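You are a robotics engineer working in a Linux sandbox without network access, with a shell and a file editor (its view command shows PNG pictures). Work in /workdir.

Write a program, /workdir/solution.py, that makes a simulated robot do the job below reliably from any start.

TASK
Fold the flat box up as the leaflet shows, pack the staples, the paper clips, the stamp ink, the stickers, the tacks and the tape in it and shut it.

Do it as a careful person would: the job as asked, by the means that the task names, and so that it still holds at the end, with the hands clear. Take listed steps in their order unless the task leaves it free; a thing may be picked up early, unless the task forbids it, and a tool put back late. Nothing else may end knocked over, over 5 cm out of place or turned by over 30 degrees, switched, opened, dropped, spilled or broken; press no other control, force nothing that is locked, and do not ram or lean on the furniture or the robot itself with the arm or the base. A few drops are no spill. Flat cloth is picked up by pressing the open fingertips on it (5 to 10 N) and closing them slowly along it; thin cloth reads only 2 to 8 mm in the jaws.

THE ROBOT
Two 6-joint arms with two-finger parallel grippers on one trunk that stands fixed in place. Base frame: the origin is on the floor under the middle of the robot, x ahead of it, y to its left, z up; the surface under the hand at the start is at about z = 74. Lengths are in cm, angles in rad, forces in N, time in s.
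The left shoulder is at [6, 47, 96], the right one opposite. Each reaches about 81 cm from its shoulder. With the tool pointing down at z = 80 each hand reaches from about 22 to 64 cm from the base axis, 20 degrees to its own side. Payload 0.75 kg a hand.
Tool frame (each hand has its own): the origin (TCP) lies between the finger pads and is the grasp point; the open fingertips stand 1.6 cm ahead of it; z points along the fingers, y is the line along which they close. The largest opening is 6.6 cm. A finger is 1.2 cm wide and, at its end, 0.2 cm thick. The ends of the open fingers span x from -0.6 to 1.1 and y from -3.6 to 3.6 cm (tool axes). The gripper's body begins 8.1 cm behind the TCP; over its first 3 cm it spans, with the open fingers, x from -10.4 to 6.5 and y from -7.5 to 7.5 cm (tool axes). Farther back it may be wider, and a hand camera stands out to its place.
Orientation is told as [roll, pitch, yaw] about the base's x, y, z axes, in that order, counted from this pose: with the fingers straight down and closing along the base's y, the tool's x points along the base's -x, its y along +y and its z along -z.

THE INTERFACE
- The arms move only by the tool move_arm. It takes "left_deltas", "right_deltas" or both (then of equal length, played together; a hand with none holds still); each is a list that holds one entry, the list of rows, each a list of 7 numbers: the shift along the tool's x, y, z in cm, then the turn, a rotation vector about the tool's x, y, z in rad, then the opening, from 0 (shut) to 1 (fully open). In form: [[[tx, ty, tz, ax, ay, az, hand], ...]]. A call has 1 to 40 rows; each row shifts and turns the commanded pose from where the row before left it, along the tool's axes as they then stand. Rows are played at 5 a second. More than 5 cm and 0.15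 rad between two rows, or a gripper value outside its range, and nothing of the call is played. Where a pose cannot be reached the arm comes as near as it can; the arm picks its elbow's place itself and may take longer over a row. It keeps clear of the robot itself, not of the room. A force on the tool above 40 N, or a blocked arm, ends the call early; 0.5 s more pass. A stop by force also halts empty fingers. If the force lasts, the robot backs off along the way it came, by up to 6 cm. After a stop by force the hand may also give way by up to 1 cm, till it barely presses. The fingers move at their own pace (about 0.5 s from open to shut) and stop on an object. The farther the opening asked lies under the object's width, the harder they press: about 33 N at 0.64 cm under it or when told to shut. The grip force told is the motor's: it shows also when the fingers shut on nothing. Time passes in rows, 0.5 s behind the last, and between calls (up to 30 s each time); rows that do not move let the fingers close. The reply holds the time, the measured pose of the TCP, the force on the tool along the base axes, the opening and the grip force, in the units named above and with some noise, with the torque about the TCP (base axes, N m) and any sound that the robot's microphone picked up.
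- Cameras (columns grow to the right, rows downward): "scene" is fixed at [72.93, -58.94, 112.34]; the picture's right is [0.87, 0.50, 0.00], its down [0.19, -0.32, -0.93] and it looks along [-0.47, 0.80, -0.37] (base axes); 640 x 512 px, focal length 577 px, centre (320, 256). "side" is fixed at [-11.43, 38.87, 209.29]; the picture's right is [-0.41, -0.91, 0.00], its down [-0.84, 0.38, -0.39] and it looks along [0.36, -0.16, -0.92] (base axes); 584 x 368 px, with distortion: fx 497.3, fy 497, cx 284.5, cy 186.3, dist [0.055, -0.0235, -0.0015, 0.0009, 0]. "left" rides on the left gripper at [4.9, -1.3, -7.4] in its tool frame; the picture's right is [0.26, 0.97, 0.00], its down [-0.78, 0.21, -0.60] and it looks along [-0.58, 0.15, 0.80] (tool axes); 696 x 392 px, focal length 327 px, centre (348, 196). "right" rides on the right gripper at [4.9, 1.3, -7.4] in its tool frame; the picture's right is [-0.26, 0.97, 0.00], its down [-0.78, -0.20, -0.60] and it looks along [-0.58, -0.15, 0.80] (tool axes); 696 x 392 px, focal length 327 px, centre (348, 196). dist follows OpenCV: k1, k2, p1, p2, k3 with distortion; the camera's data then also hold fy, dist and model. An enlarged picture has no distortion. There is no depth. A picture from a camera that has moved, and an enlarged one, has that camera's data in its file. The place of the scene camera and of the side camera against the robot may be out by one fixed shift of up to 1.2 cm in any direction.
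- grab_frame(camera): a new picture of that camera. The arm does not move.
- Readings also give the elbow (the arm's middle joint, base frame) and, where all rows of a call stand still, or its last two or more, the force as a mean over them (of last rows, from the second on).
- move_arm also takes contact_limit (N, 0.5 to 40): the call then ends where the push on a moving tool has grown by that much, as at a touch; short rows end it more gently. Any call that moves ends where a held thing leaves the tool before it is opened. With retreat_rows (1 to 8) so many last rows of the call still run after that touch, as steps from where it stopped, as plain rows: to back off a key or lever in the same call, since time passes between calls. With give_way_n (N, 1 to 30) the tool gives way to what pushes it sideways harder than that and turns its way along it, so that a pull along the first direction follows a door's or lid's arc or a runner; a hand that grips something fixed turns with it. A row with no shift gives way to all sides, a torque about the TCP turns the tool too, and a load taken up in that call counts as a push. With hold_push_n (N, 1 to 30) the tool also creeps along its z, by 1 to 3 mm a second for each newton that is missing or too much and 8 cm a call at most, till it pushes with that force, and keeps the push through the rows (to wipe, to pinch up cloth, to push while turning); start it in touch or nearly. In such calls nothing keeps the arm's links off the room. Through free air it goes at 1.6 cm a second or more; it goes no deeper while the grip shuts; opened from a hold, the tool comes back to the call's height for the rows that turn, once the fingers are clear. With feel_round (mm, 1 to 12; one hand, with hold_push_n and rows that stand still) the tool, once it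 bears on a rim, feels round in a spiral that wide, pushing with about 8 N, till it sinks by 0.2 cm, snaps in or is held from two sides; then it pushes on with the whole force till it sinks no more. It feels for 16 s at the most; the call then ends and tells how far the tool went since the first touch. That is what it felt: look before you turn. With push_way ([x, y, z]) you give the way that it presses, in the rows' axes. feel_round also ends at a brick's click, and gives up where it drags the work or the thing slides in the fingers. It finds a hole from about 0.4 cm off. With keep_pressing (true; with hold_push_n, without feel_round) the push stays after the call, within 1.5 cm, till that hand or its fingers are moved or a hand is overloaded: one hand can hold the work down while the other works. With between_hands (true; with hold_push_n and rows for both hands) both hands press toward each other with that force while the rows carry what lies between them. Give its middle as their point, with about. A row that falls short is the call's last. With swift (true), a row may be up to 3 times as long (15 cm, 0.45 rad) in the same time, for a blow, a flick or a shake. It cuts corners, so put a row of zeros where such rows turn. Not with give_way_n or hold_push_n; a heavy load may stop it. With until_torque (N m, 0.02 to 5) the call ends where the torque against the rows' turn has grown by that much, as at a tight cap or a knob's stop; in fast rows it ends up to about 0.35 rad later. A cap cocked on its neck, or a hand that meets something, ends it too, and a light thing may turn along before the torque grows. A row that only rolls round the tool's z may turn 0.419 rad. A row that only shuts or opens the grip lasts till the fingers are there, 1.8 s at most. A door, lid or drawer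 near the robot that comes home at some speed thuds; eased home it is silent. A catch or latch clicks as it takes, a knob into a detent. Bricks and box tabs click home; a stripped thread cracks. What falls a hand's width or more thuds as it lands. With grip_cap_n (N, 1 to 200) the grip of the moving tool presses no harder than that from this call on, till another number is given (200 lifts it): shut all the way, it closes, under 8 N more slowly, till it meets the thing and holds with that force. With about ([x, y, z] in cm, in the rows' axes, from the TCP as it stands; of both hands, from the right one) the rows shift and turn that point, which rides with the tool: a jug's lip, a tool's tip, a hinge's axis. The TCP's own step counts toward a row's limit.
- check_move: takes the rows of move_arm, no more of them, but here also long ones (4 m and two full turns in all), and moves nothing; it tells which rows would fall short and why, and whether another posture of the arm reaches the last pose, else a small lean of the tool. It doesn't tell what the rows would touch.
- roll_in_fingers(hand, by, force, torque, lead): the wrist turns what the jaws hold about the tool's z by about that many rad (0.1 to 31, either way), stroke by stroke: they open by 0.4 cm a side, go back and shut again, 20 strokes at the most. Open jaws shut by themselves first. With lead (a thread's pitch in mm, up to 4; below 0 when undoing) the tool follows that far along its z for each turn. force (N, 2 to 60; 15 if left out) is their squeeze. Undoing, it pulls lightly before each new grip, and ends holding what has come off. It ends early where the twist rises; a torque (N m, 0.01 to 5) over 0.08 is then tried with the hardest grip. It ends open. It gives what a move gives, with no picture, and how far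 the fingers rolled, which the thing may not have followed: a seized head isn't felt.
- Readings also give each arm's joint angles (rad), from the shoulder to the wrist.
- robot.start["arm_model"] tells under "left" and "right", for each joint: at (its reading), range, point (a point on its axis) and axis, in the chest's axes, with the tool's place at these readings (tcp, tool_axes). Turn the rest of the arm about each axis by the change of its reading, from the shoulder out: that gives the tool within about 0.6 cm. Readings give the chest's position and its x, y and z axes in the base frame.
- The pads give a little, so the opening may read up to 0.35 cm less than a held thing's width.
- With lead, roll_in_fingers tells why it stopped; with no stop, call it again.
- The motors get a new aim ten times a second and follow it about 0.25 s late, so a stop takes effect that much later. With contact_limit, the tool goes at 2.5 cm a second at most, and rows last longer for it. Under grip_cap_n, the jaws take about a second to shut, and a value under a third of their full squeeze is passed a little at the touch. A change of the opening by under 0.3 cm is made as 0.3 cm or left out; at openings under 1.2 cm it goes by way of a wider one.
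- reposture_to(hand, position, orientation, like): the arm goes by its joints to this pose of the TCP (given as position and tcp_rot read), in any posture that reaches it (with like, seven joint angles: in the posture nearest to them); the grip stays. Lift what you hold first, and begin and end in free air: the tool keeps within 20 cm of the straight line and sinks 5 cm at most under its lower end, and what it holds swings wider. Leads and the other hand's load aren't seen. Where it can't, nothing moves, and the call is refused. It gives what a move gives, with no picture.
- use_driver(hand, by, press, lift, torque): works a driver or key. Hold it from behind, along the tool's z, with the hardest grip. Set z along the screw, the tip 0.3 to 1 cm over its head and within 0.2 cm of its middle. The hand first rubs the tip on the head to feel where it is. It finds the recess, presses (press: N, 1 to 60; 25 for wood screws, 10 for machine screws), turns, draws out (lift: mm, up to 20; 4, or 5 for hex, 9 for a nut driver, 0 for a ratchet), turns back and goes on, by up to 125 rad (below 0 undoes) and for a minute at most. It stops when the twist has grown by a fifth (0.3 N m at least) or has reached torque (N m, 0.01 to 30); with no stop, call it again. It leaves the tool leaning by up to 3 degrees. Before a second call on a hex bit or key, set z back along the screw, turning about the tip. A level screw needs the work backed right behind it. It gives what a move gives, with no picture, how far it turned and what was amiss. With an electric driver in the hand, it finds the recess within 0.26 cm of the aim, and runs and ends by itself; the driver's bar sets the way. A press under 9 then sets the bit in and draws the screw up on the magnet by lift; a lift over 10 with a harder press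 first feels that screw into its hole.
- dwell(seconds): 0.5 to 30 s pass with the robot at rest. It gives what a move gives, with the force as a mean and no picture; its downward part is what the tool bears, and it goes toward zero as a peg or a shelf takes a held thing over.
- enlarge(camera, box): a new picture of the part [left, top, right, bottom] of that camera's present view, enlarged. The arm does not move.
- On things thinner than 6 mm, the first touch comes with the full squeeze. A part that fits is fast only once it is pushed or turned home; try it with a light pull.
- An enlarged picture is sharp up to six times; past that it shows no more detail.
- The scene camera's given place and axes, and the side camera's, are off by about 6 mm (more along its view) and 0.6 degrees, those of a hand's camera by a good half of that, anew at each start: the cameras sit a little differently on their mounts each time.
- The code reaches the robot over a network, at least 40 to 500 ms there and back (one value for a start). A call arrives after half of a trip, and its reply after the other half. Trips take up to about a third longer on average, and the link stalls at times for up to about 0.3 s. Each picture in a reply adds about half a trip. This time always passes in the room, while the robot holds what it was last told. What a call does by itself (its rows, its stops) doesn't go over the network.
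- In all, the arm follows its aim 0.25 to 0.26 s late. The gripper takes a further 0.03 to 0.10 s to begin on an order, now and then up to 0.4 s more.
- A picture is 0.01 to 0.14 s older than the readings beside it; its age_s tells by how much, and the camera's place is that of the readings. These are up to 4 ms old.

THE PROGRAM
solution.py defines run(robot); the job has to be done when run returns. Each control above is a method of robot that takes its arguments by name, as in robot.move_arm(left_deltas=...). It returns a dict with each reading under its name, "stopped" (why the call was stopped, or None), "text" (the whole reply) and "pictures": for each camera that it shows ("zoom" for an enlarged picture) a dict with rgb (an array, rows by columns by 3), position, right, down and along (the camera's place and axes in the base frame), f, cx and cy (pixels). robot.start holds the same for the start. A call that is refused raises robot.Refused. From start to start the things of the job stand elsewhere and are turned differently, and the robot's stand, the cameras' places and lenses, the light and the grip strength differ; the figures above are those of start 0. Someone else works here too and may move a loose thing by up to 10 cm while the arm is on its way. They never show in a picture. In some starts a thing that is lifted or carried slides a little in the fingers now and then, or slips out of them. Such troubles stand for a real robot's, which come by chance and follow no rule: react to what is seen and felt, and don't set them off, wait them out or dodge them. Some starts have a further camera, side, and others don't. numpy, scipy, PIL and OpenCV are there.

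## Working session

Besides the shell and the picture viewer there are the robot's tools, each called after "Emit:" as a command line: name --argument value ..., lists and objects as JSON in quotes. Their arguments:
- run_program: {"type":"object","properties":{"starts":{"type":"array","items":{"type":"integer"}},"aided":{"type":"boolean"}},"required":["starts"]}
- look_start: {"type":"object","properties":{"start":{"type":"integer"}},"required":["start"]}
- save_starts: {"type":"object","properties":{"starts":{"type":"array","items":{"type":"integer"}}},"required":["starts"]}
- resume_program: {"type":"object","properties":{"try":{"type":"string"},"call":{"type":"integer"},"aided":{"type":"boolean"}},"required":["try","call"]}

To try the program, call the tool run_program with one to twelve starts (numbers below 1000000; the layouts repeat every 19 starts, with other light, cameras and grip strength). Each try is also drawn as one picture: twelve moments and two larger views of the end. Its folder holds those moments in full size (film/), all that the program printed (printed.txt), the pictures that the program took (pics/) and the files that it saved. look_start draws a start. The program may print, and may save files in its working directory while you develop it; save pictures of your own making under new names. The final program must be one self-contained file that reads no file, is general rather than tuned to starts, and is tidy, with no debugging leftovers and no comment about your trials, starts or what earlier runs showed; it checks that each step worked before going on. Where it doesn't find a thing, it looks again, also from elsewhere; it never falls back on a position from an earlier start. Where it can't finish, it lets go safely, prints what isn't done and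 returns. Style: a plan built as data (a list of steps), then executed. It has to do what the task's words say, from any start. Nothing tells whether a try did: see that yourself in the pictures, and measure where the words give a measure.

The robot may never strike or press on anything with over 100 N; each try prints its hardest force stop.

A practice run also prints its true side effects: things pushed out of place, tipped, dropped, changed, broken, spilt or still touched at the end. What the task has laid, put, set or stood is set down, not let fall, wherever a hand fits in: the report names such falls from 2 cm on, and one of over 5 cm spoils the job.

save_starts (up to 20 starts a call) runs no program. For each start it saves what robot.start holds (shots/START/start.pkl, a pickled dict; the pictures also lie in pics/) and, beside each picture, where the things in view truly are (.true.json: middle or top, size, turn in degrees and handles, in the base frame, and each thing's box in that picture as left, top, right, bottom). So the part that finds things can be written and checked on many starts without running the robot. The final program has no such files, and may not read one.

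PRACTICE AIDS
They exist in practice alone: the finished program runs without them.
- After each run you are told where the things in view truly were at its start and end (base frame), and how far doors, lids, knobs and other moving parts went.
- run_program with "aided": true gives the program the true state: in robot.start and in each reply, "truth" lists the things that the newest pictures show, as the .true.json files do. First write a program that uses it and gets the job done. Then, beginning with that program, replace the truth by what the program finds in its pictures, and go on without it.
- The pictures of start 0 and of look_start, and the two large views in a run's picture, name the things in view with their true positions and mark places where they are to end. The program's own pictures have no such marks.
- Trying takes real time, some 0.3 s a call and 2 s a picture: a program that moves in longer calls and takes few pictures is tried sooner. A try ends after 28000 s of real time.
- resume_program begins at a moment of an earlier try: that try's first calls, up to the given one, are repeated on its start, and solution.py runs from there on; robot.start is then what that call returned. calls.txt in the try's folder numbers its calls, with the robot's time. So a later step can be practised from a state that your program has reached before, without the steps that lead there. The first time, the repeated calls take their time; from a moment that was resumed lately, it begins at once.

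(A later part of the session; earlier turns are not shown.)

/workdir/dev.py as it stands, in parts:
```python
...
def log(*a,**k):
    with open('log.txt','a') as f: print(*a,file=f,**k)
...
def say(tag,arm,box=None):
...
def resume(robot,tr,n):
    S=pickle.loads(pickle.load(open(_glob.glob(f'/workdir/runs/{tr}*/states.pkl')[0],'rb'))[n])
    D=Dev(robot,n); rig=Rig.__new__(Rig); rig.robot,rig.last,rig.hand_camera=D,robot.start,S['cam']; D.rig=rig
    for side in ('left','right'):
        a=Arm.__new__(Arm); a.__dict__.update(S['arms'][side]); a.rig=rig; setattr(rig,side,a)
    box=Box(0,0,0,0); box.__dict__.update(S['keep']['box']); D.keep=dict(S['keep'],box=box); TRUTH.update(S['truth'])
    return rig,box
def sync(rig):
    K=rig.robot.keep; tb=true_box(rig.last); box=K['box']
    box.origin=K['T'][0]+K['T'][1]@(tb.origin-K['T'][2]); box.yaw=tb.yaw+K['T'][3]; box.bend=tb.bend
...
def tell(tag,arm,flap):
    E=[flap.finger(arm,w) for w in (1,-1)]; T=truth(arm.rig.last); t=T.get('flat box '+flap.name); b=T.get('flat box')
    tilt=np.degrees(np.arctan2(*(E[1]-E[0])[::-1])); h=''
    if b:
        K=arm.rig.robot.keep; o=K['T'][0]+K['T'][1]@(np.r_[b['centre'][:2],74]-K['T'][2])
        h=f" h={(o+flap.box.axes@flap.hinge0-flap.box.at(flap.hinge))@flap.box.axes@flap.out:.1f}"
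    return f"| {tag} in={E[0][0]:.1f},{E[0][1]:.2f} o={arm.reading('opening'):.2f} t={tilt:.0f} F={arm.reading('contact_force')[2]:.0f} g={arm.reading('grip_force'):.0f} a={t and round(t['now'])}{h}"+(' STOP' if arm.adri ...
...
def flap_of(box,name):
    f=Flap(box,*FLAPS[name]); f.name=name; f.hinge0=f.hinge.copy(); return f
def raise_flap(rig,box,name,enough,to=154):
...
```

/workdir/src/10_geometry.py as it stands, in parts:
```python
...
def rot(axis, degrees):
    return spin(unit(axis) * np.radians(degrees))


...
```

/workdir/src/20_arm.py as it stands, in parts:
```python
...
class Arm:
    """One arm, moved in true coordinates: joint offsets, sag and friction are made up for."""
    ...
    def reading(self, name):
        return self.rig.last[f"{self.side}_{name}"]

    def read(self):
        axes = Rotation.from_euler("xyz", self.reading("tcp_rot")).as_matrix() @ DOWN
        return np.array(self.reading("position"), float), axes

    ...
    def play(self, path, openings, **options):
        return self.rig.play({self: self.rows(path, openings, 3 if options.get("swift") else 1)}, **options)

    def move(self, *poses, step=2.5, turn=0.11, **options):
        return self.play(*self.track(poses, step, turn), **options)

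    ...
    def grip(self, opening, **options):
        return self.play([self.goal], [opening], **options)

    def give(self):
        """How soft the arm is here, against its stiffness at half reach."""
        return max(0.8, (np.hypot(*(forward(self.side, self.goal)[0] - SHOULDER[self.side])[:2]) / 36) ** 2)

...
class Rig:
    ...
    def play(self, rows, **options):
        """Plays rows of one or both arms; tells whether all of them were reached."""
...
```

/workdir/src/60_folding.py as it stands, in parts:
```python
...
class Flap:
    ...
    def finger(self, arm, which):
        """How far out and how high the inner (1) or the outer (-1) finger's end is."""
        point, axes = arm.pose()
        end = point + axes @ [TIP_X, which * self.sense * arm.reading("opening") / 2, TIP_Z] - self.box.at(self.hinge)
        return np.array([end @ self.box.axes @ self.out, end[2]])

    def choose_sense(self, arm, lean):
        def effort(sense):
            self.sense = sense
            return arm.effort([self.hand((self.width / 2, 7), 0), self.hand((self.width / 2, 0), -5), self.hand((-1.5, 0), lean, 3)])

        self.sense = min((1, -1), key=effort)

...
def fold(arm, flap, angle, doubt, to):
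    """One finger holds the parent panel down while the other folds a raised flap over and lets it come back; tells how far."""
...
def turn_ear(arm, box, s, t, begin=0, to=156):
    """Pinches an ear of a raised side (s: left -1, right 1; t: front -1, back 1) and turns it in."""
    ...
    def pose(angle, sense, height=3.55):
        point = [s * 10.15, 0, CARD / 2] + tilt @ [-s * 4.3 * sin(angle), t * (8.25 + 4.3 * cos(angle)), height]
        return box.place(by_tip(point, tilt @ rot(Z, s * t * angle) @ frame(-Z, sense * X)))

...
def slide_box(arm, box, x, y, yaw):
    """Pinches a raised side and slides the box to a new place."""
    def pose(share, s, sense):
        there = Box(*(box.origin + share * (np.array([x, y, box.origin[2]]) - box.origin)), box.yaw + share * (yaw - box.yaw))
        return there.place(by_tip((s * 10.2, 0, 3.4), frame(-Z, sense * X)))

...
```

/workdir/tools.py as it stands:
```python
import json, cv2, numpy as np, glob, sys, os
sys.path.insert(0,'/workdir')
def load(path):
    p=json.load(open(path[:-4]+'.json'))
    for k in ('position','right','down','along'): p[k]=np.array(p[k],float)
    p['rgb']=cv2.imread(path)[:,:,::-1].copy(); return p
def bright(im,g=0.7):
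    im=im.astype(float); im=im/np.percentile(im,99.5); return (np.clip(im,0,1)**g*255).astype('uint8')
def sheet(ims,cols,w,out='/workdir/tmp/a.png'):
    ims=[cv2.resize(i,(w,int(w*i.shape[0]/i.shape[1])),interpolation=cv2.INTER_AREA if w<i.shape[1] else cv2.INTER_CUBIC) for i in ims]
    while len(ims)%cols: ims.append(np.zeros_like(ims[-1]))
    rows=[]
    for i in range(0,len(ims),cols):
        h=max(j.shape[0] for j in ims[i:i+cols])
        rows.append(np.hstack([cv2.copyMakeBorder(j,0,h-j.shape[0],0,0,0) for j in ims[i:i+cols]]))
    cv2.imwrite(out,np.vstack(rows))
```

```bash
cd /workdir && cat src/60_folding.py src/65_front.py dev.py exp.py build.sh last.sh
```

```text
# ---------------------------------------------------------------- folding flaps

def rest_after(angle):
    """Where a crease springs back to after it has been bent so far."""
    return max(0.0, 0.6 * (angle - 14))


def cos(degrees):
    return np.cos(np.radians(degrees))


def sin(degrees):
    return np.sin(np.radians(degrees))


class Flap:
    """A flap that rises from a panel lying on the table, and one place along its crease to work at."""

    def __init__(self, box, crease, out, width):
        self.box, self.width = box, width
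        self.hinge, self.out = np.array([*crease, 0.0]), np.array([*out, 0.0])
        self.sense, self.press = 1, 16

    def edge(self, angle, short=0.0):
        """How far out and how high the flap's underside is at its free edge."""
        along, off = self.width - short, CARD / 2
        return np.array([along * cos(angle) + off * sin(angle), off + along * sin(angle) - off * cos(angle)])

    def hand(self, place, lean, across=0.0, opening=None):
        """The pose with the fingers' end at (out, height), leaning over the parent panel; across > 0 means the inner finger."""
        axes = rot(np.cross(self.out, Z), lean) @ frame(-Z, -self.sense * self.out)
        pose = self.box.place(by_tip(self.hinge + place[0] * self.out + place[1] * Z, axes, self.sense * across))
        return pose if opening is None else (*pose, opening)

    def finger(self, arm, which):
        """How far out and how high the inner (1) or the outer (-1) finger's end is."""
        point, axes = arm.pose()
        end = point + axes @ [TIP_X, which * self.sense * arm.reading("opening") / 2, TIP_Z] - self.box.at(self.hinge)
        return np.array([end @ self.box.axes @ self.out, end[2]])

    def choose_sense(self, arm, lean):
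        def effort(sense):
            self.sense = sense
            return arm.effort([self.hand((self.width / 2, 7), 0), self.hand((self.width / 2, 0), -5), self.hand((-1.5, 0), lean, 3)])

        self.sense = min((1, -1), key=effort)

    def straddle(self, arm, angle, doubt):
        """Comes down astride the flap and pins its parent; a raised flap is first drawn in by its edge. Tells where the pin is."""
        reach, height = self.edge(angle)
        wide = SPAN if angle else min(SPAN, reach + 1.3)
        beside = reach - 0.1 * height if angle else reach + (wide - reach) * 0.4
        if angle:
            arm.move(*[self.hand((reach + doubt + 0.3, z), -2, -SPAN / 2, SPAN) for z in (height + 1, 1.0)], grip_cap_n=200)
            self.hinge -= self.out * doubt
        pin = np.array([beside - wide, CARD])
        arm.move(self.hand(pin + [0, 0.6], -2, wide / 2, wide), step=1.5 if angle else 2.5, grip_cap_n=200)
        arm.settle()
        arm.push = (-Z * self.press, self.sense * wide / 4)
        arm.move(self.hand(pin, -2.3, wide / 2), step=0.3)
        self.press = np.clip(self.press + 0.8 * (26 - arm.reading("contact_force")[2]), 12, 24)
        log(tell('press', arm, self), end=' ')
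        return np.array([pin[0], np.clip(self.finger(arm, 1)[1], 0, 0.6)])


def lever(arm, flap, angle, doubt, lean=49):
    """One finger holds the parent panel down while the other levers the flap up by its edge; tells how far, or None."""
    pin = flap.straddle(arm, angle, doubt)
    reach, height = flap.edge(angle)
    least = reach - 1.2
    arm.grip(least, grip_cap_n=8 if angle else 10)
    gap, reached = arm.reading("opening"), None
    if gap > least + 0.5:
        flap.hinge += flap.out * (flap.finger(arm, -1)[0] - reach + 0.1 * height + 0.1)
        log(tell('shut', arm, flap), end=' ')
        pin[0] = flap.finger(arm, 1)[0]
        arm.push = (-Z * (flap.press + 2) - flap.box.axes @ flap.out * (0 if angle else 7), flap.sense * gap / 2)
        shares = np.r_[0, np.linspace(0, 1, 15)[1:] ** 1.3]
        arm.move(*[flap.hand(pin, share * (lean + 2.5) - 2.5, gap / 2 - 0.3 * share) for share in shares], turn=0.147)
        gap, moved = arm.reading("opening"), flap.finger(arm, 1)[0] - pin[0]
        if not angle:
            flap.hinge += flap.out * moved
        else:
            pin[0] += moved
        if gap > least + 0.3 or angle:
            reached = lean + np.degrees(np.arccos(np.clip((gap + 0.5 + pin[0] * cos(lean)) / flap.width, 0, 0.9)) if angle else np.arcsin(-pin[0] * sin(lean) / flap.width))
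        log(tell(f'tilt {reached and round(reached)}', arm, flap))
        arm.push, eased = Arm.push, min(gap + 1.0, SPAN)
        arm.move(flap.hand(pin, lean, gap / 2, gap), flap.hand(pin + [0, 0.3], lean, eased / 2, eased), turn=0.147, grip_cap_n=200)
    arm.push = Arm.push
    arm.move(flap.hand(pin + [1.0, 2.5], 20 if reached else 0, SPAN / 2, SPAN), turn=0.147, grip_cap_n=200)
    return reached


def fold(arm, flap, angle, doubt, to):
    """One finger holds the parent panel down while the other folds a raised flap over and lets it come back; tells how far."""
    pin, height = flap.straddle(arm, angle, doubt), flap.edge(angle)[1]

    def between(a):
        edge, face = flap.edge(a) - pin, flap.edge(a, 1.6) - pin
        early = np.degrees(np.arctan2(edge[1], edge[0]) - np.arcsin(min(height * (1 - (a - angle) / 150) / np.linalg.norm(edge), 1)))
        lean = np.clip(np.degrees(np.arctan2(face[1], face[0])), 0, 50)
        lean = np.clip(early, 0, lean) if a < 115 else lean
        across, up = np.array([cos(lean), sin(lean)]), np.array([-sin(lean), cos(lean)])
        points = np.array([flap.edge(a, short) - pin for short in np.linspace(0, flap.width, 40)])
        points = points[points @ up > -0.05]
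        gap = min(np.max(points @ across - 0.1 * points @ up) - 0.2, SPAN)
        return flap.hand(pin, lean, gap / 2, gap), edge @ across

    arc = []
    for a in np.linspace(angle, to, int((to - angle) / 9) + 2)[1:]:
        pose, room = between(a)
        if room < 0.35:
            break
        arc.append(pose)
        reached = a
    arm.push = (-Z * (flap.press + 3), flap.sense * 2.0)
    arm.move(*arc, turn=0.147, step=1.0)
    log(tell(f'over {reached:.0f}', arm, flap), end=' ')
    arm.push = (-Z * 12, flap.sense * 2.0)
    arm.move(*[between(a)[0] for a in np.linspace(reached, rest_after(reached) - 8, 6)[1:]], turn=0.147, step=1.0)
    log(tell('back', arm, flap))
    arm.push = Arm.push
    arm.move(flap.hand((flap.edge(rest_after(reached))[0] - 0.8, 3), 5, 0, SPAN), flap.hand((0, 7), 0), turn=0.147)
    return reached


def turn_ear(arm, box, s, t, begin=0, to=156):
    """Pinches an ear of a raised side (s: left -1, right 1; t: front -1, back 1) and turns it in."""
    tilt = rot(Y, s * (90 - min(box.bend[f"{'left' if s < 0 else 'right'} side"], 86)))

    def pose(angle, sense, height=3.55):
        point = [s * 10.15, 0, CARD / 2] + tilt @ [-s * 4.3 * sin(angle), t * (8.25 + 4.3 * cos(angle)), height]
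        return box.place(by_tip(point, tilt @ rot(Z, s * t * angle) @ frame(-Z, sense * X)))

    sense = min((1, -1), key=lambda k: arm.effort([pose(a, k) for a in np.linspace(begin, to, 5)]))
    path = [pose(a, sense, 3.45) for a in np.linspace(begin, to, 12)[1:]]
    start = pose(begin, sense)
    arm.begin([start, *path], 4.5, box.origin[2] + 10)
    arm.move(start)
    arm.grip(0)
    held = arm.reading("opening") > 0.1
    if held:
        arm.push = (-Z * 3, 0.0)
        arm.move(*path, turn=0.147)
        say('ear', arm, box)
        arm.push = Arm.push
        arm.move(*[pose(a, sense) for a in np.linspace(to, rest_after(to), 7)[1:]], turn=0.147)
    arm.grip(3.0)
    arm.rise(box.origin[2] + 10)
    return held


def slide_box(arm, box, x, y, yaw):
    """Pinches a raised side and slides the box to a new place."""
    def pose(share, s, sense):
        there = Box(*(box.origin + share * (np.array([x, y, box.origin[2]]) - box.origin)), box.yaw + share * (yaw - box.yaw))
        return there.place(by_tip((s * 10.2, 0, 3.4), frame(-Z, sense * X)))

    way = min(((s, sense) for s in (1, -1) for sense in (1, -1) if box.bend["left side" if s < 0 else "right side"] > 60), key=lambda k: arm.effort([pose(0, *k), pose(1, *k)]))
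    arm.begin([pose(0, *way), pose(1, *way)], 4.5, box.origin[2] + 10)
    arm.move(pose(0, *way))
    arm.grip(0)
    held = arm.reading("opening") > 0.1
    if held:
        arm.move(*[pose(share, *way) for share in (0.25, 0.5, 0.75, 1)], step=1.5, turn=0.06)
        box.origin[:2], box.yaw = (x, y), yaw
    arm.grip(3.0)
    arm.rise(box.origin[2] + 10)
    return held


# ---------------------------------------------------------------- the double front wall

def hold_down(arm, box, u, v, across, force=18):
    """Presses the open fingers on the box's floor and leaves them there."""
    def pose(z):
        return box.place(by_tip((u, v, z), frame(-Z, across)))

    arm.begin([pose(CARD)], SPAN, box.origin[2] + 10)
    arm.move(pose(CARD + 0.7))
    arm.push = (-Z * force, 0.0)
    arm.move(pose(CARD), step=0.3)
    arm.push = Arm.push


def on_inner_wall(wall, bend, radius):
    """How far out and how high a spot on the inner wall's outer face is."""
    top, way = wall + bend / 2, wall + bend
    return np.array([5.4 * cos(wall) + 0.6 * cos(top) + radius * cos(way) + CARD / 2 * sin(way),
                     CARD / 2 + 5.4 * sin(wall) + 0.6 * sin(top) + radius * sin(way) - CARD / 2 * cos(way)])


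def roll_path(box, u, lean):
    """The poses in which a leaning hand scoops up the front wall and rolls the inner wall over the ears."""
    wall = Flap(box, (u, -8.65), (0, -1), 5.4)
    wall.sense = -1
    edge = on_inner_wall(0, 20, 5.15)[0]
    path = [wall.hand(place, -lean, 0, 0) for place in ((edge + 1.5, 2.0), (edge + 1.2, 0.45), (edge - 0.5, 0.45))]
    for state in ((12, 32, 4.0), (30, 42, 3.6), (50, 52, 3.4), (70, 60, 3.2), (90, 68, 3.0), (92, 90, 2.7), (91, 110, 2.4), (90, 125, 2.3)):
        place = on_inner_wall(*state)
        gap = (0.3 - place[0]) / cos(lean) if state[0] > 80 else max(0.0, min(state[0] - 30, 40) / 10)
        path.append(wall.hand(place, -lean, gap / 2, gap))
    return path


# ---- dev helpers
import pickle, time
np.set_printoptions(precision=2,suppress=True,linewidth=220)
def log(*a,**k):
    with open('log.txt','a') as f: print(*a,file=f,**k)
TRUTH={}; LAST={}
SHORT={'front wall':'FW','wall top':'WT','inner wall':'IW','back wall':'BW','lid':'LID','lid flap':'FLAP','left side':'LS','right side':'RS','left front ear':'LFE','right front ear':'RFE','left back ear':'LBE','right back ear':'RBE','left lid wing':'LW','right lid wing':'RW'}
def truth(r):
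    for t in r.get('truth') or []: TRUTH[t['name']]=t
    return {t['name']:t for t in r.get('truth') or []}
def true_box(r):
    truth(r); t=TRUTH['flat box']; yaw=t['yaw']
    ps=[(t2['pivot'],PANELS[n[9:]][1]) for n,t2 in truth(r).items() if n[9:] in ('front wall','back wall','left side','right side') ]
    if ps and abs(t['tilt'])<2:
        ys=[]
        for P,p in ps:
            d=np.array(P[:2])-t['centre'][:2]; ys.append((np.degrees(np.arctan2(d[1],d[0])-np.arctan2(p[1],p[0]))-yaw+180)%360-180)
        yaw+=np.clip(np.mean(ys),-0.5,0.5)
    b=Box(t['centre'][0],t['centre'][1],74.0,yaw)
    for n,t2 in TRUTH.items():
        if isinstance(t2,dict) and 'now' in t2: b.bend[n[9:]]=t2['now']
    return b
def say(tag,arm,box=None):
    r=arm.rig.last; T=truth(r); p,R=arm.pose(); tip=p+R@[TIP_X,0,TIP_Z]
    if box is not None: tip=box.axes.T@(tip-box.origin)
    b=T.get('flat box'); extra=[l for l in r['text'].split('\n') if not l.startswith(('t:','left_','right_','chest','stops so far','left joints','right joints'))]
    D=arm.rig.robot; n=''
    if isinstance(D,Dev): D.mark(); n=f'#{D.n} '
    log(f"{n}{tag} t={r['t']:.0f} {arm.side[0]} tip={tip} miss={np.round(arm.miss(),1)} F={np.round(arm.reading('contact_force')).astype(int)} o={arm.reading('opening'):.2f}/{arm.reading('grip_force'):.0f}",
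        b and f"box={b['centre'][0]},{b['centre'][1]},{b['yaw']:.0f},{b['tilt']:.0f}",' '.join(f"{SHORT[n[9:]]}={t['now']:.0f}" for n,t in T.items() if 'now' in t and abs(t['now']-LAST.get(n,0))>0.9),*['>>'+e[:150] for e in extra])
    for n,t in T.items():
        if 'now' in t and abs(t['now']-LAST.get(n,0))>0.9: LAST[n]=t['now']
def zoom(rig,cam,P,half):
    v=TRUTH.get(cam) or rig.picture(cam); u=v.project(np.array(P,float)); H,W=v.rgb.shape[:2]
    w=half*v.focal[0]/((np.array(P)-v.point)@v.axes[:,2]); h=w*H/W
    u=np.clip(u,[w,h],[W-w,H-h])
    return rig.robot.enlarge(camera=cam,box=[int(max(0,u[0]-w)),int(max(0,u[1]-h)),int(min(W,u[0]+w)),int(min(H,u[1]+h))])['pictures']['zoom']['rgb']
def save_state(rig,name='state.pkl',**more):
    pickle.dump(dict(arms={a.side:{k:v for k,v in a.__dict__.items() if k!='rig'} for a in (rig.left,rig.right)},cam=rig.hand_camera,**more),open(name,'wb'))
def load_state(robot,path):
    S=pickle.load(open('/workdir/runs/'+path,'rb'))
    rig=Rig.__new__(Rig); rig.robot,rig.last,rig.hand_camera=robot,robot.start,S['cam']
    for side in ('left','right'):
        a=Arm.__new__(Arm); a.__dict__.update(S['arms'][side]); a.rig=rig; setattr(rig,side,a)
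    box=Box(0,0,0,0); box.__dict__.update(S['box'])
    return rig,box,S
import copy, glob as _glob
class Dev:
    """Counts calls and keeps the program's state after each, for resuming."""
    def __init__(s,robot,n=0): s.__dict__.update(r=robot,n=n,keep={},states={},rig=None)
    def __getattr__(s,k):
        f=getattr(s.r,k)
        if k in ('start','Refused'): return f
        def g(**a):
            s.n+=1
            r=f(**a)
            if k=='move_arm' and s.rig is not None and not r['stopped']:
                for arm in (s.rig.left,s.rig.right):
                    if arm.side+'_deltas' in a:
                        q=np.delete(np.array(r[arm.side+'_joint angles']),2)
                        with open('strain.txt','a') as fh: print(HANDED[arm.side],int(arm.adrift),*q,*nearest_posture(arm.side,*arm.aim,q),*r[arm.side+'_contact_force'],*r[arm.side+'_torque'],file=fh)
            return r
        return g
    def snap(s): pass
    def mark(s):
        rig=s.rig
        s.states[s.n]=pickle.dumps(dict(arms={a.side:{k:v for k,v in a.__dict__.items() if k!='rig'} for a in (rig.left,rig.right)},cam=rig.hand_camera,
            keep={k:(v.__dict__ if isinstance(v,Box) else v) for k,v in s.keep.items()},truth=TRUTH))
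        pickle.dump(s.states,open('states.pkl','wb'))
def resume(robot,tr,n):
    S=pickle.loads(pickle.load(open(_glob.glob(f'/workdir/runs/{tr}*/states.pkl')[0],'rb'))[n])
    D=Dev(robot,n); rig=Rig.__new__(Rig); rig.robot,rig.last,rig.hand_camera=D,robot.start,S['cam']; D.rig=rig
    for side in ('left','right'):
        a=Arm.__new__(Arm); a.__dict__.update(S['arms'][side]); a.rig=rig; setattr(rig,side,a)
    box=Box(0,0,0,0); box.__dict__.update(S['keep']['box']); D.keep=dict(S['keep'],box=box); TRUTH.update(S['truth'])
    return rig,box
def sync(rig):
    K=rig.robot.keep; tb=true_box(rig.last); box=K['box']
    box.origin=K['T'][0]+K['T'][1]@(tb.origin-K['T'][2]); box.yaw=tb.yaw+K['T'][3]; box.bend=tb.bend
def tie(rig,box):
    tb=true_box(rig.last); rig.robot.keep.update(box=box,T=(box.origin.copy(),rot(Z,box.yaw-tb.yaw),tb.origin.copy(),box.yaw-tb.yaw))
def prologue(robot):
    D=Dev(robot); rig=Rig(D); D.rig=rig; L,R=rig.left,rig.right
    box=true_box(robot.start); tb=true_box(robot.start)
    park(R); M=[]
    for arm in (L,R):
        for q in lookouts(arm,box,6):
            arm.swing(q,SPAN)
            if arm.adrift: arm.rezero()
            v=arm.picture(); m=lock_on_blank(v,box); M.append((arm,v,m))
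            e=calibrate(rig,box,M)
        park(arm)
    for arm in (L,R): log(round(e,2),np.degrees(arm.offset),arm.mount[:3],np.degrees(arm.mount[3:]),box.origin,round(box.yaw,1))
    pickle.dump([(a.side,v.joints,m) for a,v,m in M],open('matches.pkl','wb'))
    log('true',tb.origin,tb.yaw)
    tie(rig,box); say('== calibrated',L,box)
    return rig,box
def tell(tag,arm,flap):
    E=[flap.finger(arm,w) for w in (1,-1)]; T=truth(arm.rig.last); t=T.get('flat box '+flap.name); b=T.get('flat box')
    tilt=np.degrees(np.arctan2(*(E[1]-E[0])[::-1])); h=''
    if b:
        K=arm.rig.robot.keep; o=K['T'][0]+K['T'][1]@(np.r_[b['centre'][:2],74]-K['T'][2])
        h=f" h={(o+flap.box.axes@flap.hinge0-flap.box.at(flap.hinge))@flap.box.axes@flap.out:.1f}"
    return f"| {tag} in={E[0][0]:.1f},{E[0][1]:.2f} o={arm.reading('opening'):.2f} t={tilt:.0f} F={arm.reading('contact_force')[2]:.0f} g={arm.reading('grip_force'):.0f} a={t and round(t['now'])}{h}"+(' STOP' if arm.adrift else '')
FLAPS={'left side':((-10.15,0),(-1,0),5.35),'right side':((10.15,0),(1,0),5.35),'inner wall':((0,-14.65),(0,-1),5.15),'lid flap':((0,30.45),(0,1),4.5),'left lid wing':((-9.7,23),(-1,0),4.55),'right lid wing':((9.7,23),(1,0),4.55)}
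def flap_of(box,name):
    f=Flap(box,*FLAPS[name]); f.name=name; f.hinge0=f.hinge.copy(); return f
def raise_flap(rig,box,name,enough,to=154):
    L=rig.left; f=flap_of(box,name); f.choose_sense(L,49); sense,press=f.sense,16
    L.begin([f.hand((f.width/2,7),0),f.hand((f.width/2,0),-5),f.hand((-1.5,0),49,3)],SPAN,box.origin[2]+8)
    for k in range(7):
        a=box.bend[name]; f=flap_of(box,name); f.sense,f.press=sense,press
        if a>=enough: break
        if a<36: lever(L,f,a if a>12 else 0,0.4)
        else: fold(L,f,a,0.4,to)
        press=f.press; sync(rig)
    L.move(f.hand((f.width/2,7),0),turn=0.147); say('== '+name,L,box); sync(rig)
def handzoom(arm,P,half):
    rig=arm.rig
    if 'hv'+arm.side not in TRUTH: TRUTH['hv'+arm.side]=arm.picture()
    p,R=arm.camera(arm.joints()-arm.offset); v=TRUTH['hv'+arm.side]
    u=v.project(np.array(P),(p,R)); H,W=v.rgb.shape[:2]; w=half*v.focal[0]/((P-p)@R[:,2]); h=w*H/W
    u=np.clip(u,[w,h],[W-w,H-h])
    rig.robot.enlarge(camera=arm.side,box=[int(max(0,u[0]-w)),int(max(0,u[1]-h)),int(min(W,u[0]+w)),int(min(H,u[1]+h))])
def allsay(rig,tag,arm,box):
    r=rig.last; T={}
    for cam in ('left','right'): T.update(truth(rig.robot.grab_frame(camera=cam)))
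    say(tag,arm,box); log('    ',' '.join(f"{SHORT[n[9:]]}={t['now']:.0f}" for n,t in TRUTH.items() if isinstance(t,dict) and 'now' in t and n[9:] in ('front wall','wall top','inner wall','left side','right side','left front ear','right front ear')), [SHORT[n[9:]] for n in T if 'now' in T[n]])
def run(robot):
    rig,box=resume(robot,'059',190); L,R=rig.left,rig.right
    allsay(rig,'now',R,box)
    wall = Flap(box, (-8, -8.65), (0, -1), 5.4); wall.sense=-1; lean=40
    def pose(st,gap=4.5):
        place=on_inner_wall(*st); return wall.hand(place,-lean,gap/2,gap)
    R.move(pose((90,60,3)),pose((80,50,3)),pose((60,40,3)),step=1.0); allsay(rig,'back',R,box)
    for st in ((75,50,3.2),(84,60,3.2),(86,75,3.1),(86,90,3.0),(86,105,2.8),(86,120,2.6),(86,130,2.4)):
        R.move(pose(st,5),step=1.0); allsay(rig,str(st),R,box)
#!/bin/bash
cd /workdir; cat src/*.py dev.py exp.py > solution.py; python3 -c "import solution"
#!/bin/bash
# usage: last.sh [cols] [width] -> prints log of the newest run and makes tmp/a.png of its pictures
d=$(ls -d /workdir/runs/* | tail -1); echo $d; cut -c1-400 $d/log.txt; tail -1 $d/printed.txt
python3 - $d $1 $2 $3 <<'P'
import sys; sys.path.insert(0,'/workdir')
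from tools import *
fs=[f for f in sorted(glob.glob(sys.argv[1]+'/pics/*.png')) if '/000_' not in f][int(sys.argv[4]) if len(sys.argv)>4 else 0:]
if fs: sheet([bright(cv2.imread(f)) for f in fs],int(sys.argv[2]) if len(sys.argv)>2 else 3,int(sys.argv[3]) if len(sys.argv)>3 else 480)
P
```

```bash
cd /workdir && python3 - <<'P'
import json,glob
f=glob.glob('shots/11/pics/*scene*.true.json')[0]
T=json.load(open(f))
T=T if isinstance(T,list) else T.get('things',T)
for t in T: print({k:v for k,v in t.items() if k not in ('box',)})
P
ls shots/11/pics; cat runs/057*/log.txt | cut -c1-420 | tail -22
```

```text
{'name': 'flat box', 'centre': [42.7, 23.6, 74.1], 'size': [20.3, 17.3, 0.3], 'yaw': -3.0, 'tilt': 0, 'foot_top_z': [74.0, 74.3]}
{'name': 'staples', 'centre': [33.3, -20.1, 75.3], 'size': [5.0, 2.8, 1.8], 'yaw': -22.0, 'tilt': 0, 'foot_top_z': [74.4, 76.2]}
{'name': 'flat box inside', 'top': [42.7, 23.8, 74.3], 'size': [17.6, 13.6], 'yaw': -3.0}
{'name': 'paper clips', 'centre': [41.3, -23.9, 75.4], 'size': [5.4, 3.6, 2.0], 'yaw': -29.0, 'tilt': 0, 'foot_top_z': [74.4, 76.4]}
{'name': 'stamp ink', 'centre': [36.6, -13.1, 75.7], 'size': [5.6, 2.6, 2.6], 'yaw': -23.0, 'tilt': 0, 'foot_top_z': [74.4, 77.0]}
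{'name': 'stickers', 'centre': [44.6, -16.8, 75.3], 'size': [4.0, 4.0, 1.8], 'yaw': -27.0, 'tilt': 0, 'foot_top_z': [74.4, 76.2]}
{'name': 'tacks', 'centre': [39.9, -6.0, 75.4], 'size': [4.2, 3.2, 2.0], 'yaw': -20.0, 'tilt': 0, 'foot_top_z': [74.4, 76.4]}
{'name': 'tape', 'centre': [47.9, -9.7, 75.3], 'size': [4.2, 4.0, 1.8], 'yaw': -28.0, 'tilt': 0, 'foot_top_z': [74.4, 76.2]}
{'name': 'grey goods tray', 'centre': [40.6, -14.9, 74.6], 'size': [19.0, 25.0, 1.2], 'yaw': -25.0, 'tilt': 0, 'foot_top_z': [74.0, 75.2]}
{'name': 'flat box left front ear', 'centre': [29.3, 13.0, 74.1], 'handles': [[30.3, 10.7, 74.1]], 'moves': 'turns', 'axis': [-1.0, 0.05, 0.0], 'pivot': [29.4, 16.0, 74.1], 'now': -0.0, 'shut_open': [90.0, 0.0]}
{'name': 'flat box inner wall', 'centre': [41.8, 6.4, 74.1], 'handles': [[41.7, 4.6, 74.1]], 'moves': 'turns', 'axis': [-1.0, 0.05, 0.0], 'pivot': [41.9, 9.0, 74.1], 'now': -0.0, 'shut_open': [90.0, 0.0]}
{'name': 'flat box wall top', 'centre': [41.9, 9.3, 74.1], 'moves': 'turns', 'axis': [-1.0, 0.05, 0.0], 'pivot': [42.0, 9.7, 74.1], 'now': -0.0, 'shut_open': [90.0, 0.0]}
{'name': 'flat box front wall', 'centre': [42.1, 12.3, 74.1], 'moves': 'turns', 'axis': [-1.0, 0.05, 0.0], 'pivot': [42.2, 14.9, 74.1], 'now': -0.0, 'shut_open': [90.0, 0.0]}
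{'name': 'flat box left side', 'centre': [29.9, 24.3, 74.1], 'moves': 'turns', 'axis': [0.05, 1.0, 0.0], 'pivot': [32.6, 24.1, 74.1], 'now': 0.0, 'shut_open': [90.0, 0.0]}
{'name': 'flat box right front ear', 'centre': [54.9, 11.7, 74.1], 'handles': [[54.3, 9.4, 74.1]], 'moves': 'turns', 'axis': [-1.0, 0.05, 0.0], 'pivot': [55.1, 14.6, 74.1], 'now': -0.0, 'shut_open': [90.0, 0.0]}
{'name': 'flat box left back ear', 'centre': [30.5, 35.5, 74.1], 'handles': [[31.7, 37.7, 74.1]], 'moves': 'turns', 'axis': [1.0, -0.05, 0.0], 'pivot': [30.3, 32.6, 74.1], 'now': 0.0, 'shut_open': [90.0, 0.0]}
000_left.json
000_left.png
000_left.true.json
000_right.json
000_right.png
000_right.true.json
000_scene.json
000_scene.png
000_scene.true.json
000_side.json
000_side.png
000_side.true.json
| press in=-5.4,0.37 o=6.55 t=-2 F=23 g=0 a=74 h=0.1 | over 154 in=-4.9,0.67 o=2.85 t=36 F=22 g=10 a=142 h=0.2 | back in=-5.3,0.40 o=6.25 t=0 F=6 g=1 a=78 h=-0.1
#70 == left side t=136 l tip=[-12.62  -0.06   7.01] miss=[ 0.2 -0.1  0. ] F=[ 2 -1  0] o=6.55/0 box=38.9,26.0,0,0 LS=78
| press in=-0.8,0.45 o=6.44 t=-2 F=21 g=0 a=0 h=0.1 | shut in=-0.8,0.48 o=6.10 t=-2 F=21 g=9 a=0 h=-0.1 | tilt 56 in=-0.8,0.65 o=4.96 t=48 F=22 g=9 a=49 h=-1.2
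| press in=-2.0,0.47 o=6.51 t=-2 F=22 g=0 a=19 h=-0.4 | shut in=-1.5,0.46 o=6.29 t=-2 F=22 g=9 a=19 h=-0.2 | tilt 86 in=-1.3,0.70 o=4.62 t=48 F=18 g=7 a=76 h=-1.1
| press in=-2.8,0.44 o=6.47 t=-3 F=24 g=0 a=34 h=-0.6 | over 146 in=-2.8,0.55 o=1.33 t=49 F=26 g=12 a=141 h=-0.7 | back in=-2.8,0.48 o=5.55 t=25 F=15 g=0 a=72 h=-0.8
| press in=-5.6,0.44 o=6.44 t=-3 F=32 g=0 a=72 h=-0.3 | over 154 in=-5.3,0.75 o=2.55 t=36 F=16 g=6 a=141 h=-1.1 | back in=-5.7,0.43 o=6.10 t=-0 F=15 g=2 a=77 h=-1.2
#101 == right side t=211 l tip=[12.66  0.28  6.78] miss=[-0.2  0.3 -0.2] F=[-3  2  0] o=6.59/0 box=33.2,26.4,-2,0 RS=77 RFE=-2 RBE=-2
#108 == slid t=221 l tip=[10.18 -0.02  8.26] miss=[-0.  -0.  -0.2] F=[ 0  0 -1] o=3.00/0 box=38.8,24.2,0,0 LS=77
```

```bash
cd /workdir && cat > exp.py <<'P'
def run(robot):
    rig,box=resume(robot,'057',101); L,R=rig.left,rig.right
    for to in (164,172,178):
        f=flap_of(box,'right side'); f.choose_sense(L,49)
        fold(L,f,box.bend['right side'],0.4,to); sync(rig); say('after',L,box)
P
./build.sh
```

```text
(no output)
```

Emit:
resume_program --try "057_start11" --call 101 --aided true

```text
start 11: the program ran to its end; ended at 270 s after 23 calls; force stops 0; side effects: flat box left side is still touched; picture: runs/061_start11/film.png
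truly, at the start (base frame, cm): flat box middle [42.7, 23.6, 74.1], turned -3.0 degrees; staples middle [33.3, -20.1, 75.3], turned -22.0 degrees; flat box inside top [42.7, 23.8, 74.3], turned -3.0 degrees; paper clips middle [41.3, -23.9, 75.4], turned -29.0 degrees; stamp ink middle [36.6, -13.1, 75.7], turned -23.0 degrees; stickers middle [44.6, -16.8, 75.3], turned -27.0 degrees; tacks middle [39.9, -6.0, 75.4], turned -20.0 degrees; tape middle [47.9, -9.7, 75.3], turned -28.0 degrees; grey goods tray middle [40.6, -14.9, 74.6], turned -25.0 degrees; flat box left front ear middle [29.3, 13.0, 74.1], turned to -0.0 degrees (shut 90.0, open 0.0); flat box inner wall middle [41.8, 6.4, 74.1], turned to -0.0 degrees (shut 90.0, open 0.0); flat box wall top middle [41.9, 9.3, 74.1], turned to -0.0 degrees (shut 90.0, open 0.0); flat box front wall middle [42.1, 12.3, 74.1], turned to -0.0 degrees (shut 90.0, open 0.0); flat box left side middle [29.9, 24.3, 74.1], turned to 0.0 degrees (shut 90.0, open 0.0); flat box right front ear middle [54.9, 11.7, 74.1], turned to -0.0 degrees (shut 90.0, open 0.0); flat box left back ear middle [30.5, 35.5, 74.1], turned to 0.0 degrees (shut 90.0, open 0.0)
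truly, at the end (base frame, cm): flat box middle [28.0, 27.5, 74.1], turned 0.0 degrees; staples middle [33.3, -20.1, 75.3], turned -22.0 degrees; flat box inside top [28.0, 27.6, 74.3], turned 0.0 degrees; paper clips middle [41.3, -23.9, 75.4], turned -29.0 degrees; stamp ink middle [36.6, -13.1, 75.7], turned -23.0 degrees; stickers middle [44.6, -16.8, 75.3], turned -27.0 degrees; tacks middle [39.9, -6.0, 75.4], turned -20.0 degrees; tape middle [47.9, -9.7, 75.3], turned -28.0 degrees; flat box right side middle [38.3, 27.5, 76.8], turned to 87.3 degrees (shut 90.0, open 0.0); flat box right front ear middle [38.8, 16.3, 76.8], turned to -10.6 degrees (shut 90.0, open 0.0); flat box right back ear middle [38.8, 38.7, 76.8], turned to -10.7 degrees (shut 90.0, open 0.0); flat box front wall middle [28.0, 16.1, 74.2], turned to 0.1 degrees (shut 90.0, open 0.0); flat box back wall middle [28.0, 38.8, 74.1], turned to 0.0 degrees (shut 90.0, open 0.0); flat box wall top middle [28.0, 13.2, 74.2], turned to -0.0 degrees (shut 90.0, open 0.0); flat box inner wall middle [28.0, 10.2, 74.2], turned to -0.0 degrees (shut 90.0, open 0.0); flat box left side middle [17.7, 27.5, 76.8], turned to 87.0 degrees (shut 90.0, open 0.0)
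truly, parts that move: flat box left front ear turns from 90 (shut) to 0 (open) degrees: -0 at the start, -10 to -0 on the way, -0.6 at the end; flat box inner wall turns from 90 (shut) to 0 (open) degrees: -0 at the start, -0.1 to -0 on the way, -0 at the end; flat box wall top turns from 90 (shut) to 0 (open) degrees: -0 at the start, -0.1 to -0 on the way, -0 at the end; flat box front wall turns from 90 (shut) to 0 (open) degrees: -0 at the start, -0 to 0.5 on the way, 0.1 at the end; flat box left side turns from 90 (shut) to 0 (open) degrees: 0 at the start, 0 to 142.3 on the way, 87 at the end; flat box right front ear turns from 90 (shut) to 0 (open) degrees: -0 at the start, -27.8 to 0.3 on the way, -10.6 at the end; flat box left back ear turns from 90 (shut) to 0 (open) degrees: 0 at the start, -10 to 0 on the way, -0.5 at the end; flat box back wall turns from 90 (shut) to 0 (open) degrees: -0 at the start, -0 to 0.1 on the way, 0 at the end
```

```bash
cd /workdir && ./last.sh
```

```text
/workdir/runs/061_start11
| press in=-5.8,0.42 o=6.47 t=-2 F=22 g=0 a=77 h=-0.1 | over 164 in=-5.3,0.95 o=2.37 t=23 F=16 g=7 a=143 h=-1.3 | back in=-5.9,0.41 o=5.96 t=-0 F=12 g=0 a=82 h=-1.6
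#107 after t=228 l tip=[11.88 -0.07  6.91] miss=[ 0.   0.1 -0.1] F=[ 0  0 -1] o=6.59/0 box=31.1,26.9,-3,0 RS=82 RFE=-2 RBE=-2 LS=77
| press in=-6.3,0.37 o=6.55 t=-2 F=25 g=0 a=82 h=-0.2 | over 172 in=-5.1,1.22 o=2.55 t=12 F=29 g=4 a=146 h=-0.6 | back in=-6.3,0.40 o=6.07 t=-0 F=21 g=1 a=86 h=-1.7
#116 after t=248 l tip=[11.72  0.05  6.62] miss=[-0.   0.2 -0.4] F=[ 1  0 -2] o=6.36/0 box=29.1,27.4,-4,0 RS=86 RFE=-6 RBE=-7 LS=81
| press in=-6.6,0.32 o=6.36 t=-2 F=24 g=0 a=86 h=-0.6 | over 178 in=-5.4,1.09 o=3.33 t=4 F=30 g=1 a=148 h=-0.6 | back in=-6.7,0.34 o=6.33 t=-0 F=19 g=1 a=88 h=-2.1
#124 after t=270 l tip=[10.71 -0.73  6.68] miss=[-0.1  0.  -0.3] F=[ 0  0 -1] o=6.59/0 box=28.0,27.5,0,0 RS=87 RFE=-11 RBE=-11 LS=87
```

```bash
cd /workdir && python3 - <<'P'
s=open('src/60_folding.py').read()
s=s.replace("def fold(arm, flap, angle, doubt, to):","def fold(arm, flap, angle, doubt, to, hold=0):")
s=s.replace("""    log(tell(f'over {reached:.0f}', arm, flap), end=' ')
""","""    log(tell(f'over {reached:.0f}', arm, flap), end=' ')
    if hold:
        arm.rig.last = arm.rig.robot.dwell(seconds=hold)
        arm.grip(arm.opening); log(tell('held', arm, flap), end=' ')
""")
open('src/60_folding.py','w').write(s)
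P
cat > exp.py <<'P'
def run(robot):
    rig,box=resume(robot,'057',101); L,R=rig.left,rig.right
    for to,hold in ((150,15),(150,0)):
        f=flap_of(box,'right side'); f.choose_sense(L,49)
        fold(L,f,box.bend['right side'],0.4,to,hold); sync(rig); say('after',L,box)
P
./build.sh
```

```text
(no output)
```

Emit:
resume_program --try "057_start11" --call 101 --aided true

```text
start 11: the program ran to its end; ended at 258 s after 14 calls; force stops 0; side effects: none; picture: runs/062_start11/film.png
truly, at the start (base frame, cm): flat box middle [42.7, 23.6, 74.1], turned -3.0 degrees; staples middle [33.3, -20.1, 75.3], turned -22.0 degrees; flat box inside top [42.7, 23.8, 74.3], turned -3.0 degrees; paper clips middle [41.3, -23.9, 75.4], turned -29.0 degrees; stamp ink middle [36.6, -13.1, 75.7], turned -23.0 degrees; stickers middle [44.6, -16.8, 75.3], turned -27.0 degrees; tacks middle [39.9, -6.0, 75.4], turned -20.0 degrees; tape middle [47.9, -9.7, 75.3], turned -28.0 degrees; grey goods tray middle [40.6, -14.9, 74.6], turned -25.0 degrees; flat box left front ear middle [29.3, 13.0, 74.1], turned to -0.0 degrees (shut 90.0, open 0.0); flat box inner wall middle [41.8, 6.4, 74.1], turned to -0.0 degrees (shut 90.0, open 0.0); flat box wall top middle [41.9, 9.3, 74.1], turned to -0.0 degrees (shut 90.0, open 0.0); flat box front wall middle [42.1, 12.3, 74.1], turned to -0.0 degrees (shut 90.0, open 0.0); flat box left side middle [29.9, 24.3, 74.1], turned to 0.0 degrees (shut 90.0, open 0.0); flat box right front ear middle [54.9, 11.7, 74.1], turned to -0.0 degrees (shut 90.0, open 0.0); flat box left back ear middle [30.5, 35.5, 74.1], turned to 0.0 degrees (shut 90.0, open 0.0)
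truly, at the end (base frame, cm): flat box middle [30.6, 26.8, 74.2], turned -3.0 degrees; staples middle [33.3, -20.1, 75.3], turned -22.0 degrees; flat box inside top [30.7, 27.0, 74.3], turned -3.0 degrees; paper clips middle [41.3, -23.9, 75.4], turned -29.0 degrees; stamp ink middle [36.6, -13.1, 75.7], turned -23.0 degrees; stickers middle [44.6, -16.8, 75.3], turned -27.0 degrees; tacks middle [39.9, -6.0, 75.4], turned -20.0 degrees; tape middle [47.9, -9.7, 75.3], turned -28.0 degrees; flat box right side middle [40.9, 26.2, 76.8], turned to 86.9 degrees (shut 90.0, open 0.0); flat box right front ear middle [40.7, 15.0, 76.8], turned to -8.4 degrees (shut 90.0, open 0.0); flat box right back ear middle [42.0, 37.4, 76.8], turned to -8.6 degrees (shut 90.0, open 0.0); flat box front wall middle [30.0, 15.5, 74.2], turned to 0.2 degrees (shut 90.0, open 0.0); flat box back wall middle [31.3, 38.1, 74.2], turned to -0.0 degrees (shut 90.0, open 0.0); flat box wall top middle [29.8, 12.5, 74.2], turned to -0.0 degrees (shut 90.0, open 0.0); flat box inner wall middle [29.6, 9.6, 74.2], turned to -0.0 degrees (shut 90.0, open 0.0); flat box left side middle [19.9, 27.4, 76.7], turned to 76.8 degrees (shut 90.0, open 0.0)
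truly, parts that move: flat box left front ear turns from 90 (shut) to 0 (open) degrees: -0 at the start, -0 to -0 on the way, -0 at the end; flat box inner wall turns from 90 (shut) to 0 (open) degrees: -0 at the start, -0 to -0 on the way, -0 at the end; flat box wall top turns from 90 (shut) to 0 (open) degrees: -0 at the start, -0 to -0 on the way, -0 at the end; flat box front wall turns from 90 (shut) to 0 (open) degrees: -0 at the start, -0 to 0.3 on the way, 0.2 at the end; flat box left side turns from 90 (shut) to 0 (open) degrees: 0 at the start, 0 to 77 on the way, 76.8 at the end; flat box right front ear turns from 90 (shut) to 0 (open) degrees: -0 at the start, -22.4 to -0 on the way, -8.4 at the end; flat box left back ear turns from 90 (shut) to 0 (open) degrees: 0 at the start, 0 to 0 on the way, 0 at the end; flat box right side turns from 90 (shut) to 0 (open) degrees: 76.7 at the start, 76.7 to 145.8 on the way, 86.9 at the end
```

```bash
cd /workdir && ./last.sh
```

```text
/workdir/runs/062_start11
| press in=-5.8,0.39 o=6.47 t=-2 F=22 g=0 a=77 h=-0.1 | over 150 in=-5.7,0.67 o=3.15 t=34 F=14 g=6 a=142 h=-0.7 | held in=-5.8,0.58 o=3.11 t=34 F=12 g=4 a=146 h=-0.7 | back in=-6.0,0.42 o=6.59 t=-1 F=16 g=1 a=87 h=-0.9
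#109 after t=243 l tip=[10.91  0.09  6.95] miss=[-0.   0.2 -0.1] F=[ 0  0 -2] o=6.55/0 box=32.0,26.6,-2,0 RS=87 RFE=-8 RBE=-8 LS=77
| press in=-6.9,0.43 o=6.44 t=-3 F=22 g=0 a=87 h=-0.8 | over 150 in=-6.6,0.57 o=3.81 t=26 F=12 g=3 a=145 h=-0.8 | back in=-7.0,0.40 o=6.40 t=-1 F=15 g=2 a=87 h=-1.0
#115 after t=258 l tip=[11.22  0.3   6.84] miss=[ 0.1  0.2 -0.2] F=[ 0  0 -2] o=6.36/0 box=30.6,26.8,-3,0 
```

```bash
cd /workdir && python3 - <<'P'
s=open('src/60_folding.py').read()
s=s.replace("""    if hold:
        arm.rig.last = arm.rig.robot.dwell(seconds=hold)
        arm.grip(arm.opening); log(tell('held', arm, flap), end=' ')
""","""    arm.hold(hold)
    log(tell('held', arm, flap), end=' ')
""")
s=s.replace("def fold(arm, flap, angle, doubt, to, hold=0):","def fold(arm, flap, angle, doubt, to, hold=6):")
s=s.replace("""    return max(0.0, 0.6 * (angle - 14))""","""    return 0.59 * angle""")
s=s.replace("""        gap, moved = arm.reading("opening"), flap.finger(arm, 1)[0] - pin[0]
""","""        arm.hold(2.5)
        gap, moved = arm.reading("opening"), flap.finger(arm, 1)[0] - pin[0]
""")
s=s.replace("def turn_ear(arm, box, s, t, begin=0, to=156):","def turn_ear(arm, box, s, t, begin=0, to=154):")
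s=s.replace("""    tilt = rot(Y, s * (90 - min(box.bend[f"{'left' if s < 0 else 'right'} side"], 86)))""","""    tilt = rot(Y, s * (90 - min(box.bend[f"{'left' if s < 0 else 'right'} side"], 80)))""")
s=s.replace("""    path = [pose(a, sense, 3.45) for a in np.linspace(begin, to, 12)[1:]]""","""    path = [pose(a, sense) for a in begin + (to - begin) * np.linspace(0, 1, 29)[1:] ** 0.6]""")
s=s.replace("""        arm.push = (-Z * 3, 0.0)
        arm.move(*path, turn=0.147)
        say('ear', arm, box)
        arm.push = Arm.push
""","""        arm.move(*path, turn=0.147)
        arm.hold(3)
        say('ear', arm, box)
""")
open('src/60_folding.py','w').write(s)
s=open('src/20_arm.py').read()
s=s.replace("""    def give(self):""","""    def hold(self, seconds):
        return self.play([self.goal] * int(5 * seconds), [self.opening] * int(5 * seconds))

    def give(self):""")
open('src/20_arm.py','w').write(s)
P
cat > exp.py <<'P'
def run(robot):
    rig,box=resume(robot,'057',108); L,R=rig.left,rig.right; sync(rig)
    for n in ('left side','right side'):
        raise_flap(rig,box,n,83,150)
    slide_box(L,box,37.5,23.5,-3); say('== slid',L,box); sync(rig)
    for s,t in ((1,1),(-1,1),(-1,-1),(1,-1)):
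        try: turn_ear(L,box,s,t)
        except Trouble as e: log(e)
        say(f'== ear {s} {t}',L,box); sync(rig)
P
./build.sh; sed -n 1,30p runs/058*/log.txt | cut -c1-200
```

```text
#114 == slid t=230 l tip=[10.2   0.12  8.27] miss=[ 0.   0.1 -0.2] F=[ 1  1 -1] o=3.00/0 box=35.5,26.1,0,0 RS=77 RFE=-2 RBE=-2 LS=77
#118 ear t=244 l tip=[ 9.06 -4.29  3.52] miss=[-0.3 -0.1 -0.2] F=[-4  1  9] o=0.18/33 box=35.8,27.2,-5,0 RFE=153 RS=75
#121 == ear True t=250 l tip=[ 6.7  -8.49  8.39] miss=[-0.1 -0.  -0.2] F=[ 0  0 -2] o=3.00/0 box=36.0,27.1,-5,0 RFE=80
#125 ear t=262 l tip=[9.36 4.03 3.7 ] miss=[-0.2 -0.2 -0. ] F=[-2  1 10] o=0.18/33 box=36.3,26.7,-3,0 RBE=156
#128 == ear True t=268 l tip=[7.04 8.62 8.58] miss=[ 0.1  0.1 -0. ] F=[ 0  0 -2] o=3.00/0 box=36.6,26.7,-3,0 RBE=81
#134 == slid t=278 l tip=[-10.16   0.12   8.47] miss=[0.  0.1 0. ] F=[ 0 -1 -1] o=3.00/0 box=38.1,24.1,0,0 LS=78
#138 ear t=293 l tip=[-9.19  3.93  3.83] miss=[ 0.1 -0.3  0.1] F=[ 0 -2 14] o=0.22/34 box=36.9,23.2,-6,0 LBE=154 LS=83
#141 == ear True t=298 l tip=[-6.66  8.62  8.32] miss=[ 0.   0.1 -0.1] F=[ 1  0 -2] o=3.00/0 box=36.8,23.3,-5,0 LBE=80 LS=78
#145 ear t=310 l tip=[-9.21 -4.33  4.11] miss=[ 0.1 -0.1  0.4] F=[ 0  0 14] o=0.37/33 box=30.3,28.5,27,0 LFE=125 LS=92
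#148 == ear True t=316 l tip=[-6.96 -8.63  8.27] miss=[-0.3 -0.1 -0.1] F=[-1  0 -1] o=3.00/0 box=30.8,28.5,27,0 LFE=55 LS=85
| press in=-1.2,0.34 o=6.51 t=-3 F=20 g=0 a=0 h=0.0 | shut in=-1.2,0.40 o=6.22 t=-3 F=20 g=8 a=0 h=-0.2 | tilt 59 in=-1.2,0.58 o=5.29 t=48 F=21 g=9 a=36 h=-0.9
| press in=-2.0,0.36 o=6.55 t=-3 F=26 g=0 a=12 h=-0.3 | shut in=-1.6,0.36 o=6.44 t=-2 F=27 g=6 a=13 h=0.0 | tilt 83 in=-1.4,0.57 o=4.74 t=48 F=19 g=5 a=62 h=-0.9
#169 == inner wall t=366 l tip=[ -0.15 -17.21   6.76] miss=[-0.1 -0.  -0.2] F=[-2  2  0] o=6.59/0 box=30.5,31.5,23,0 IW=29 WT=6
#173 pin t=374 l tip=[-0.26  4.1   0.35] miss=[-0.5  0.4  0.1] F=[-4  3 26] o=6.55/0 box=30.6,31.5,23,0 
```

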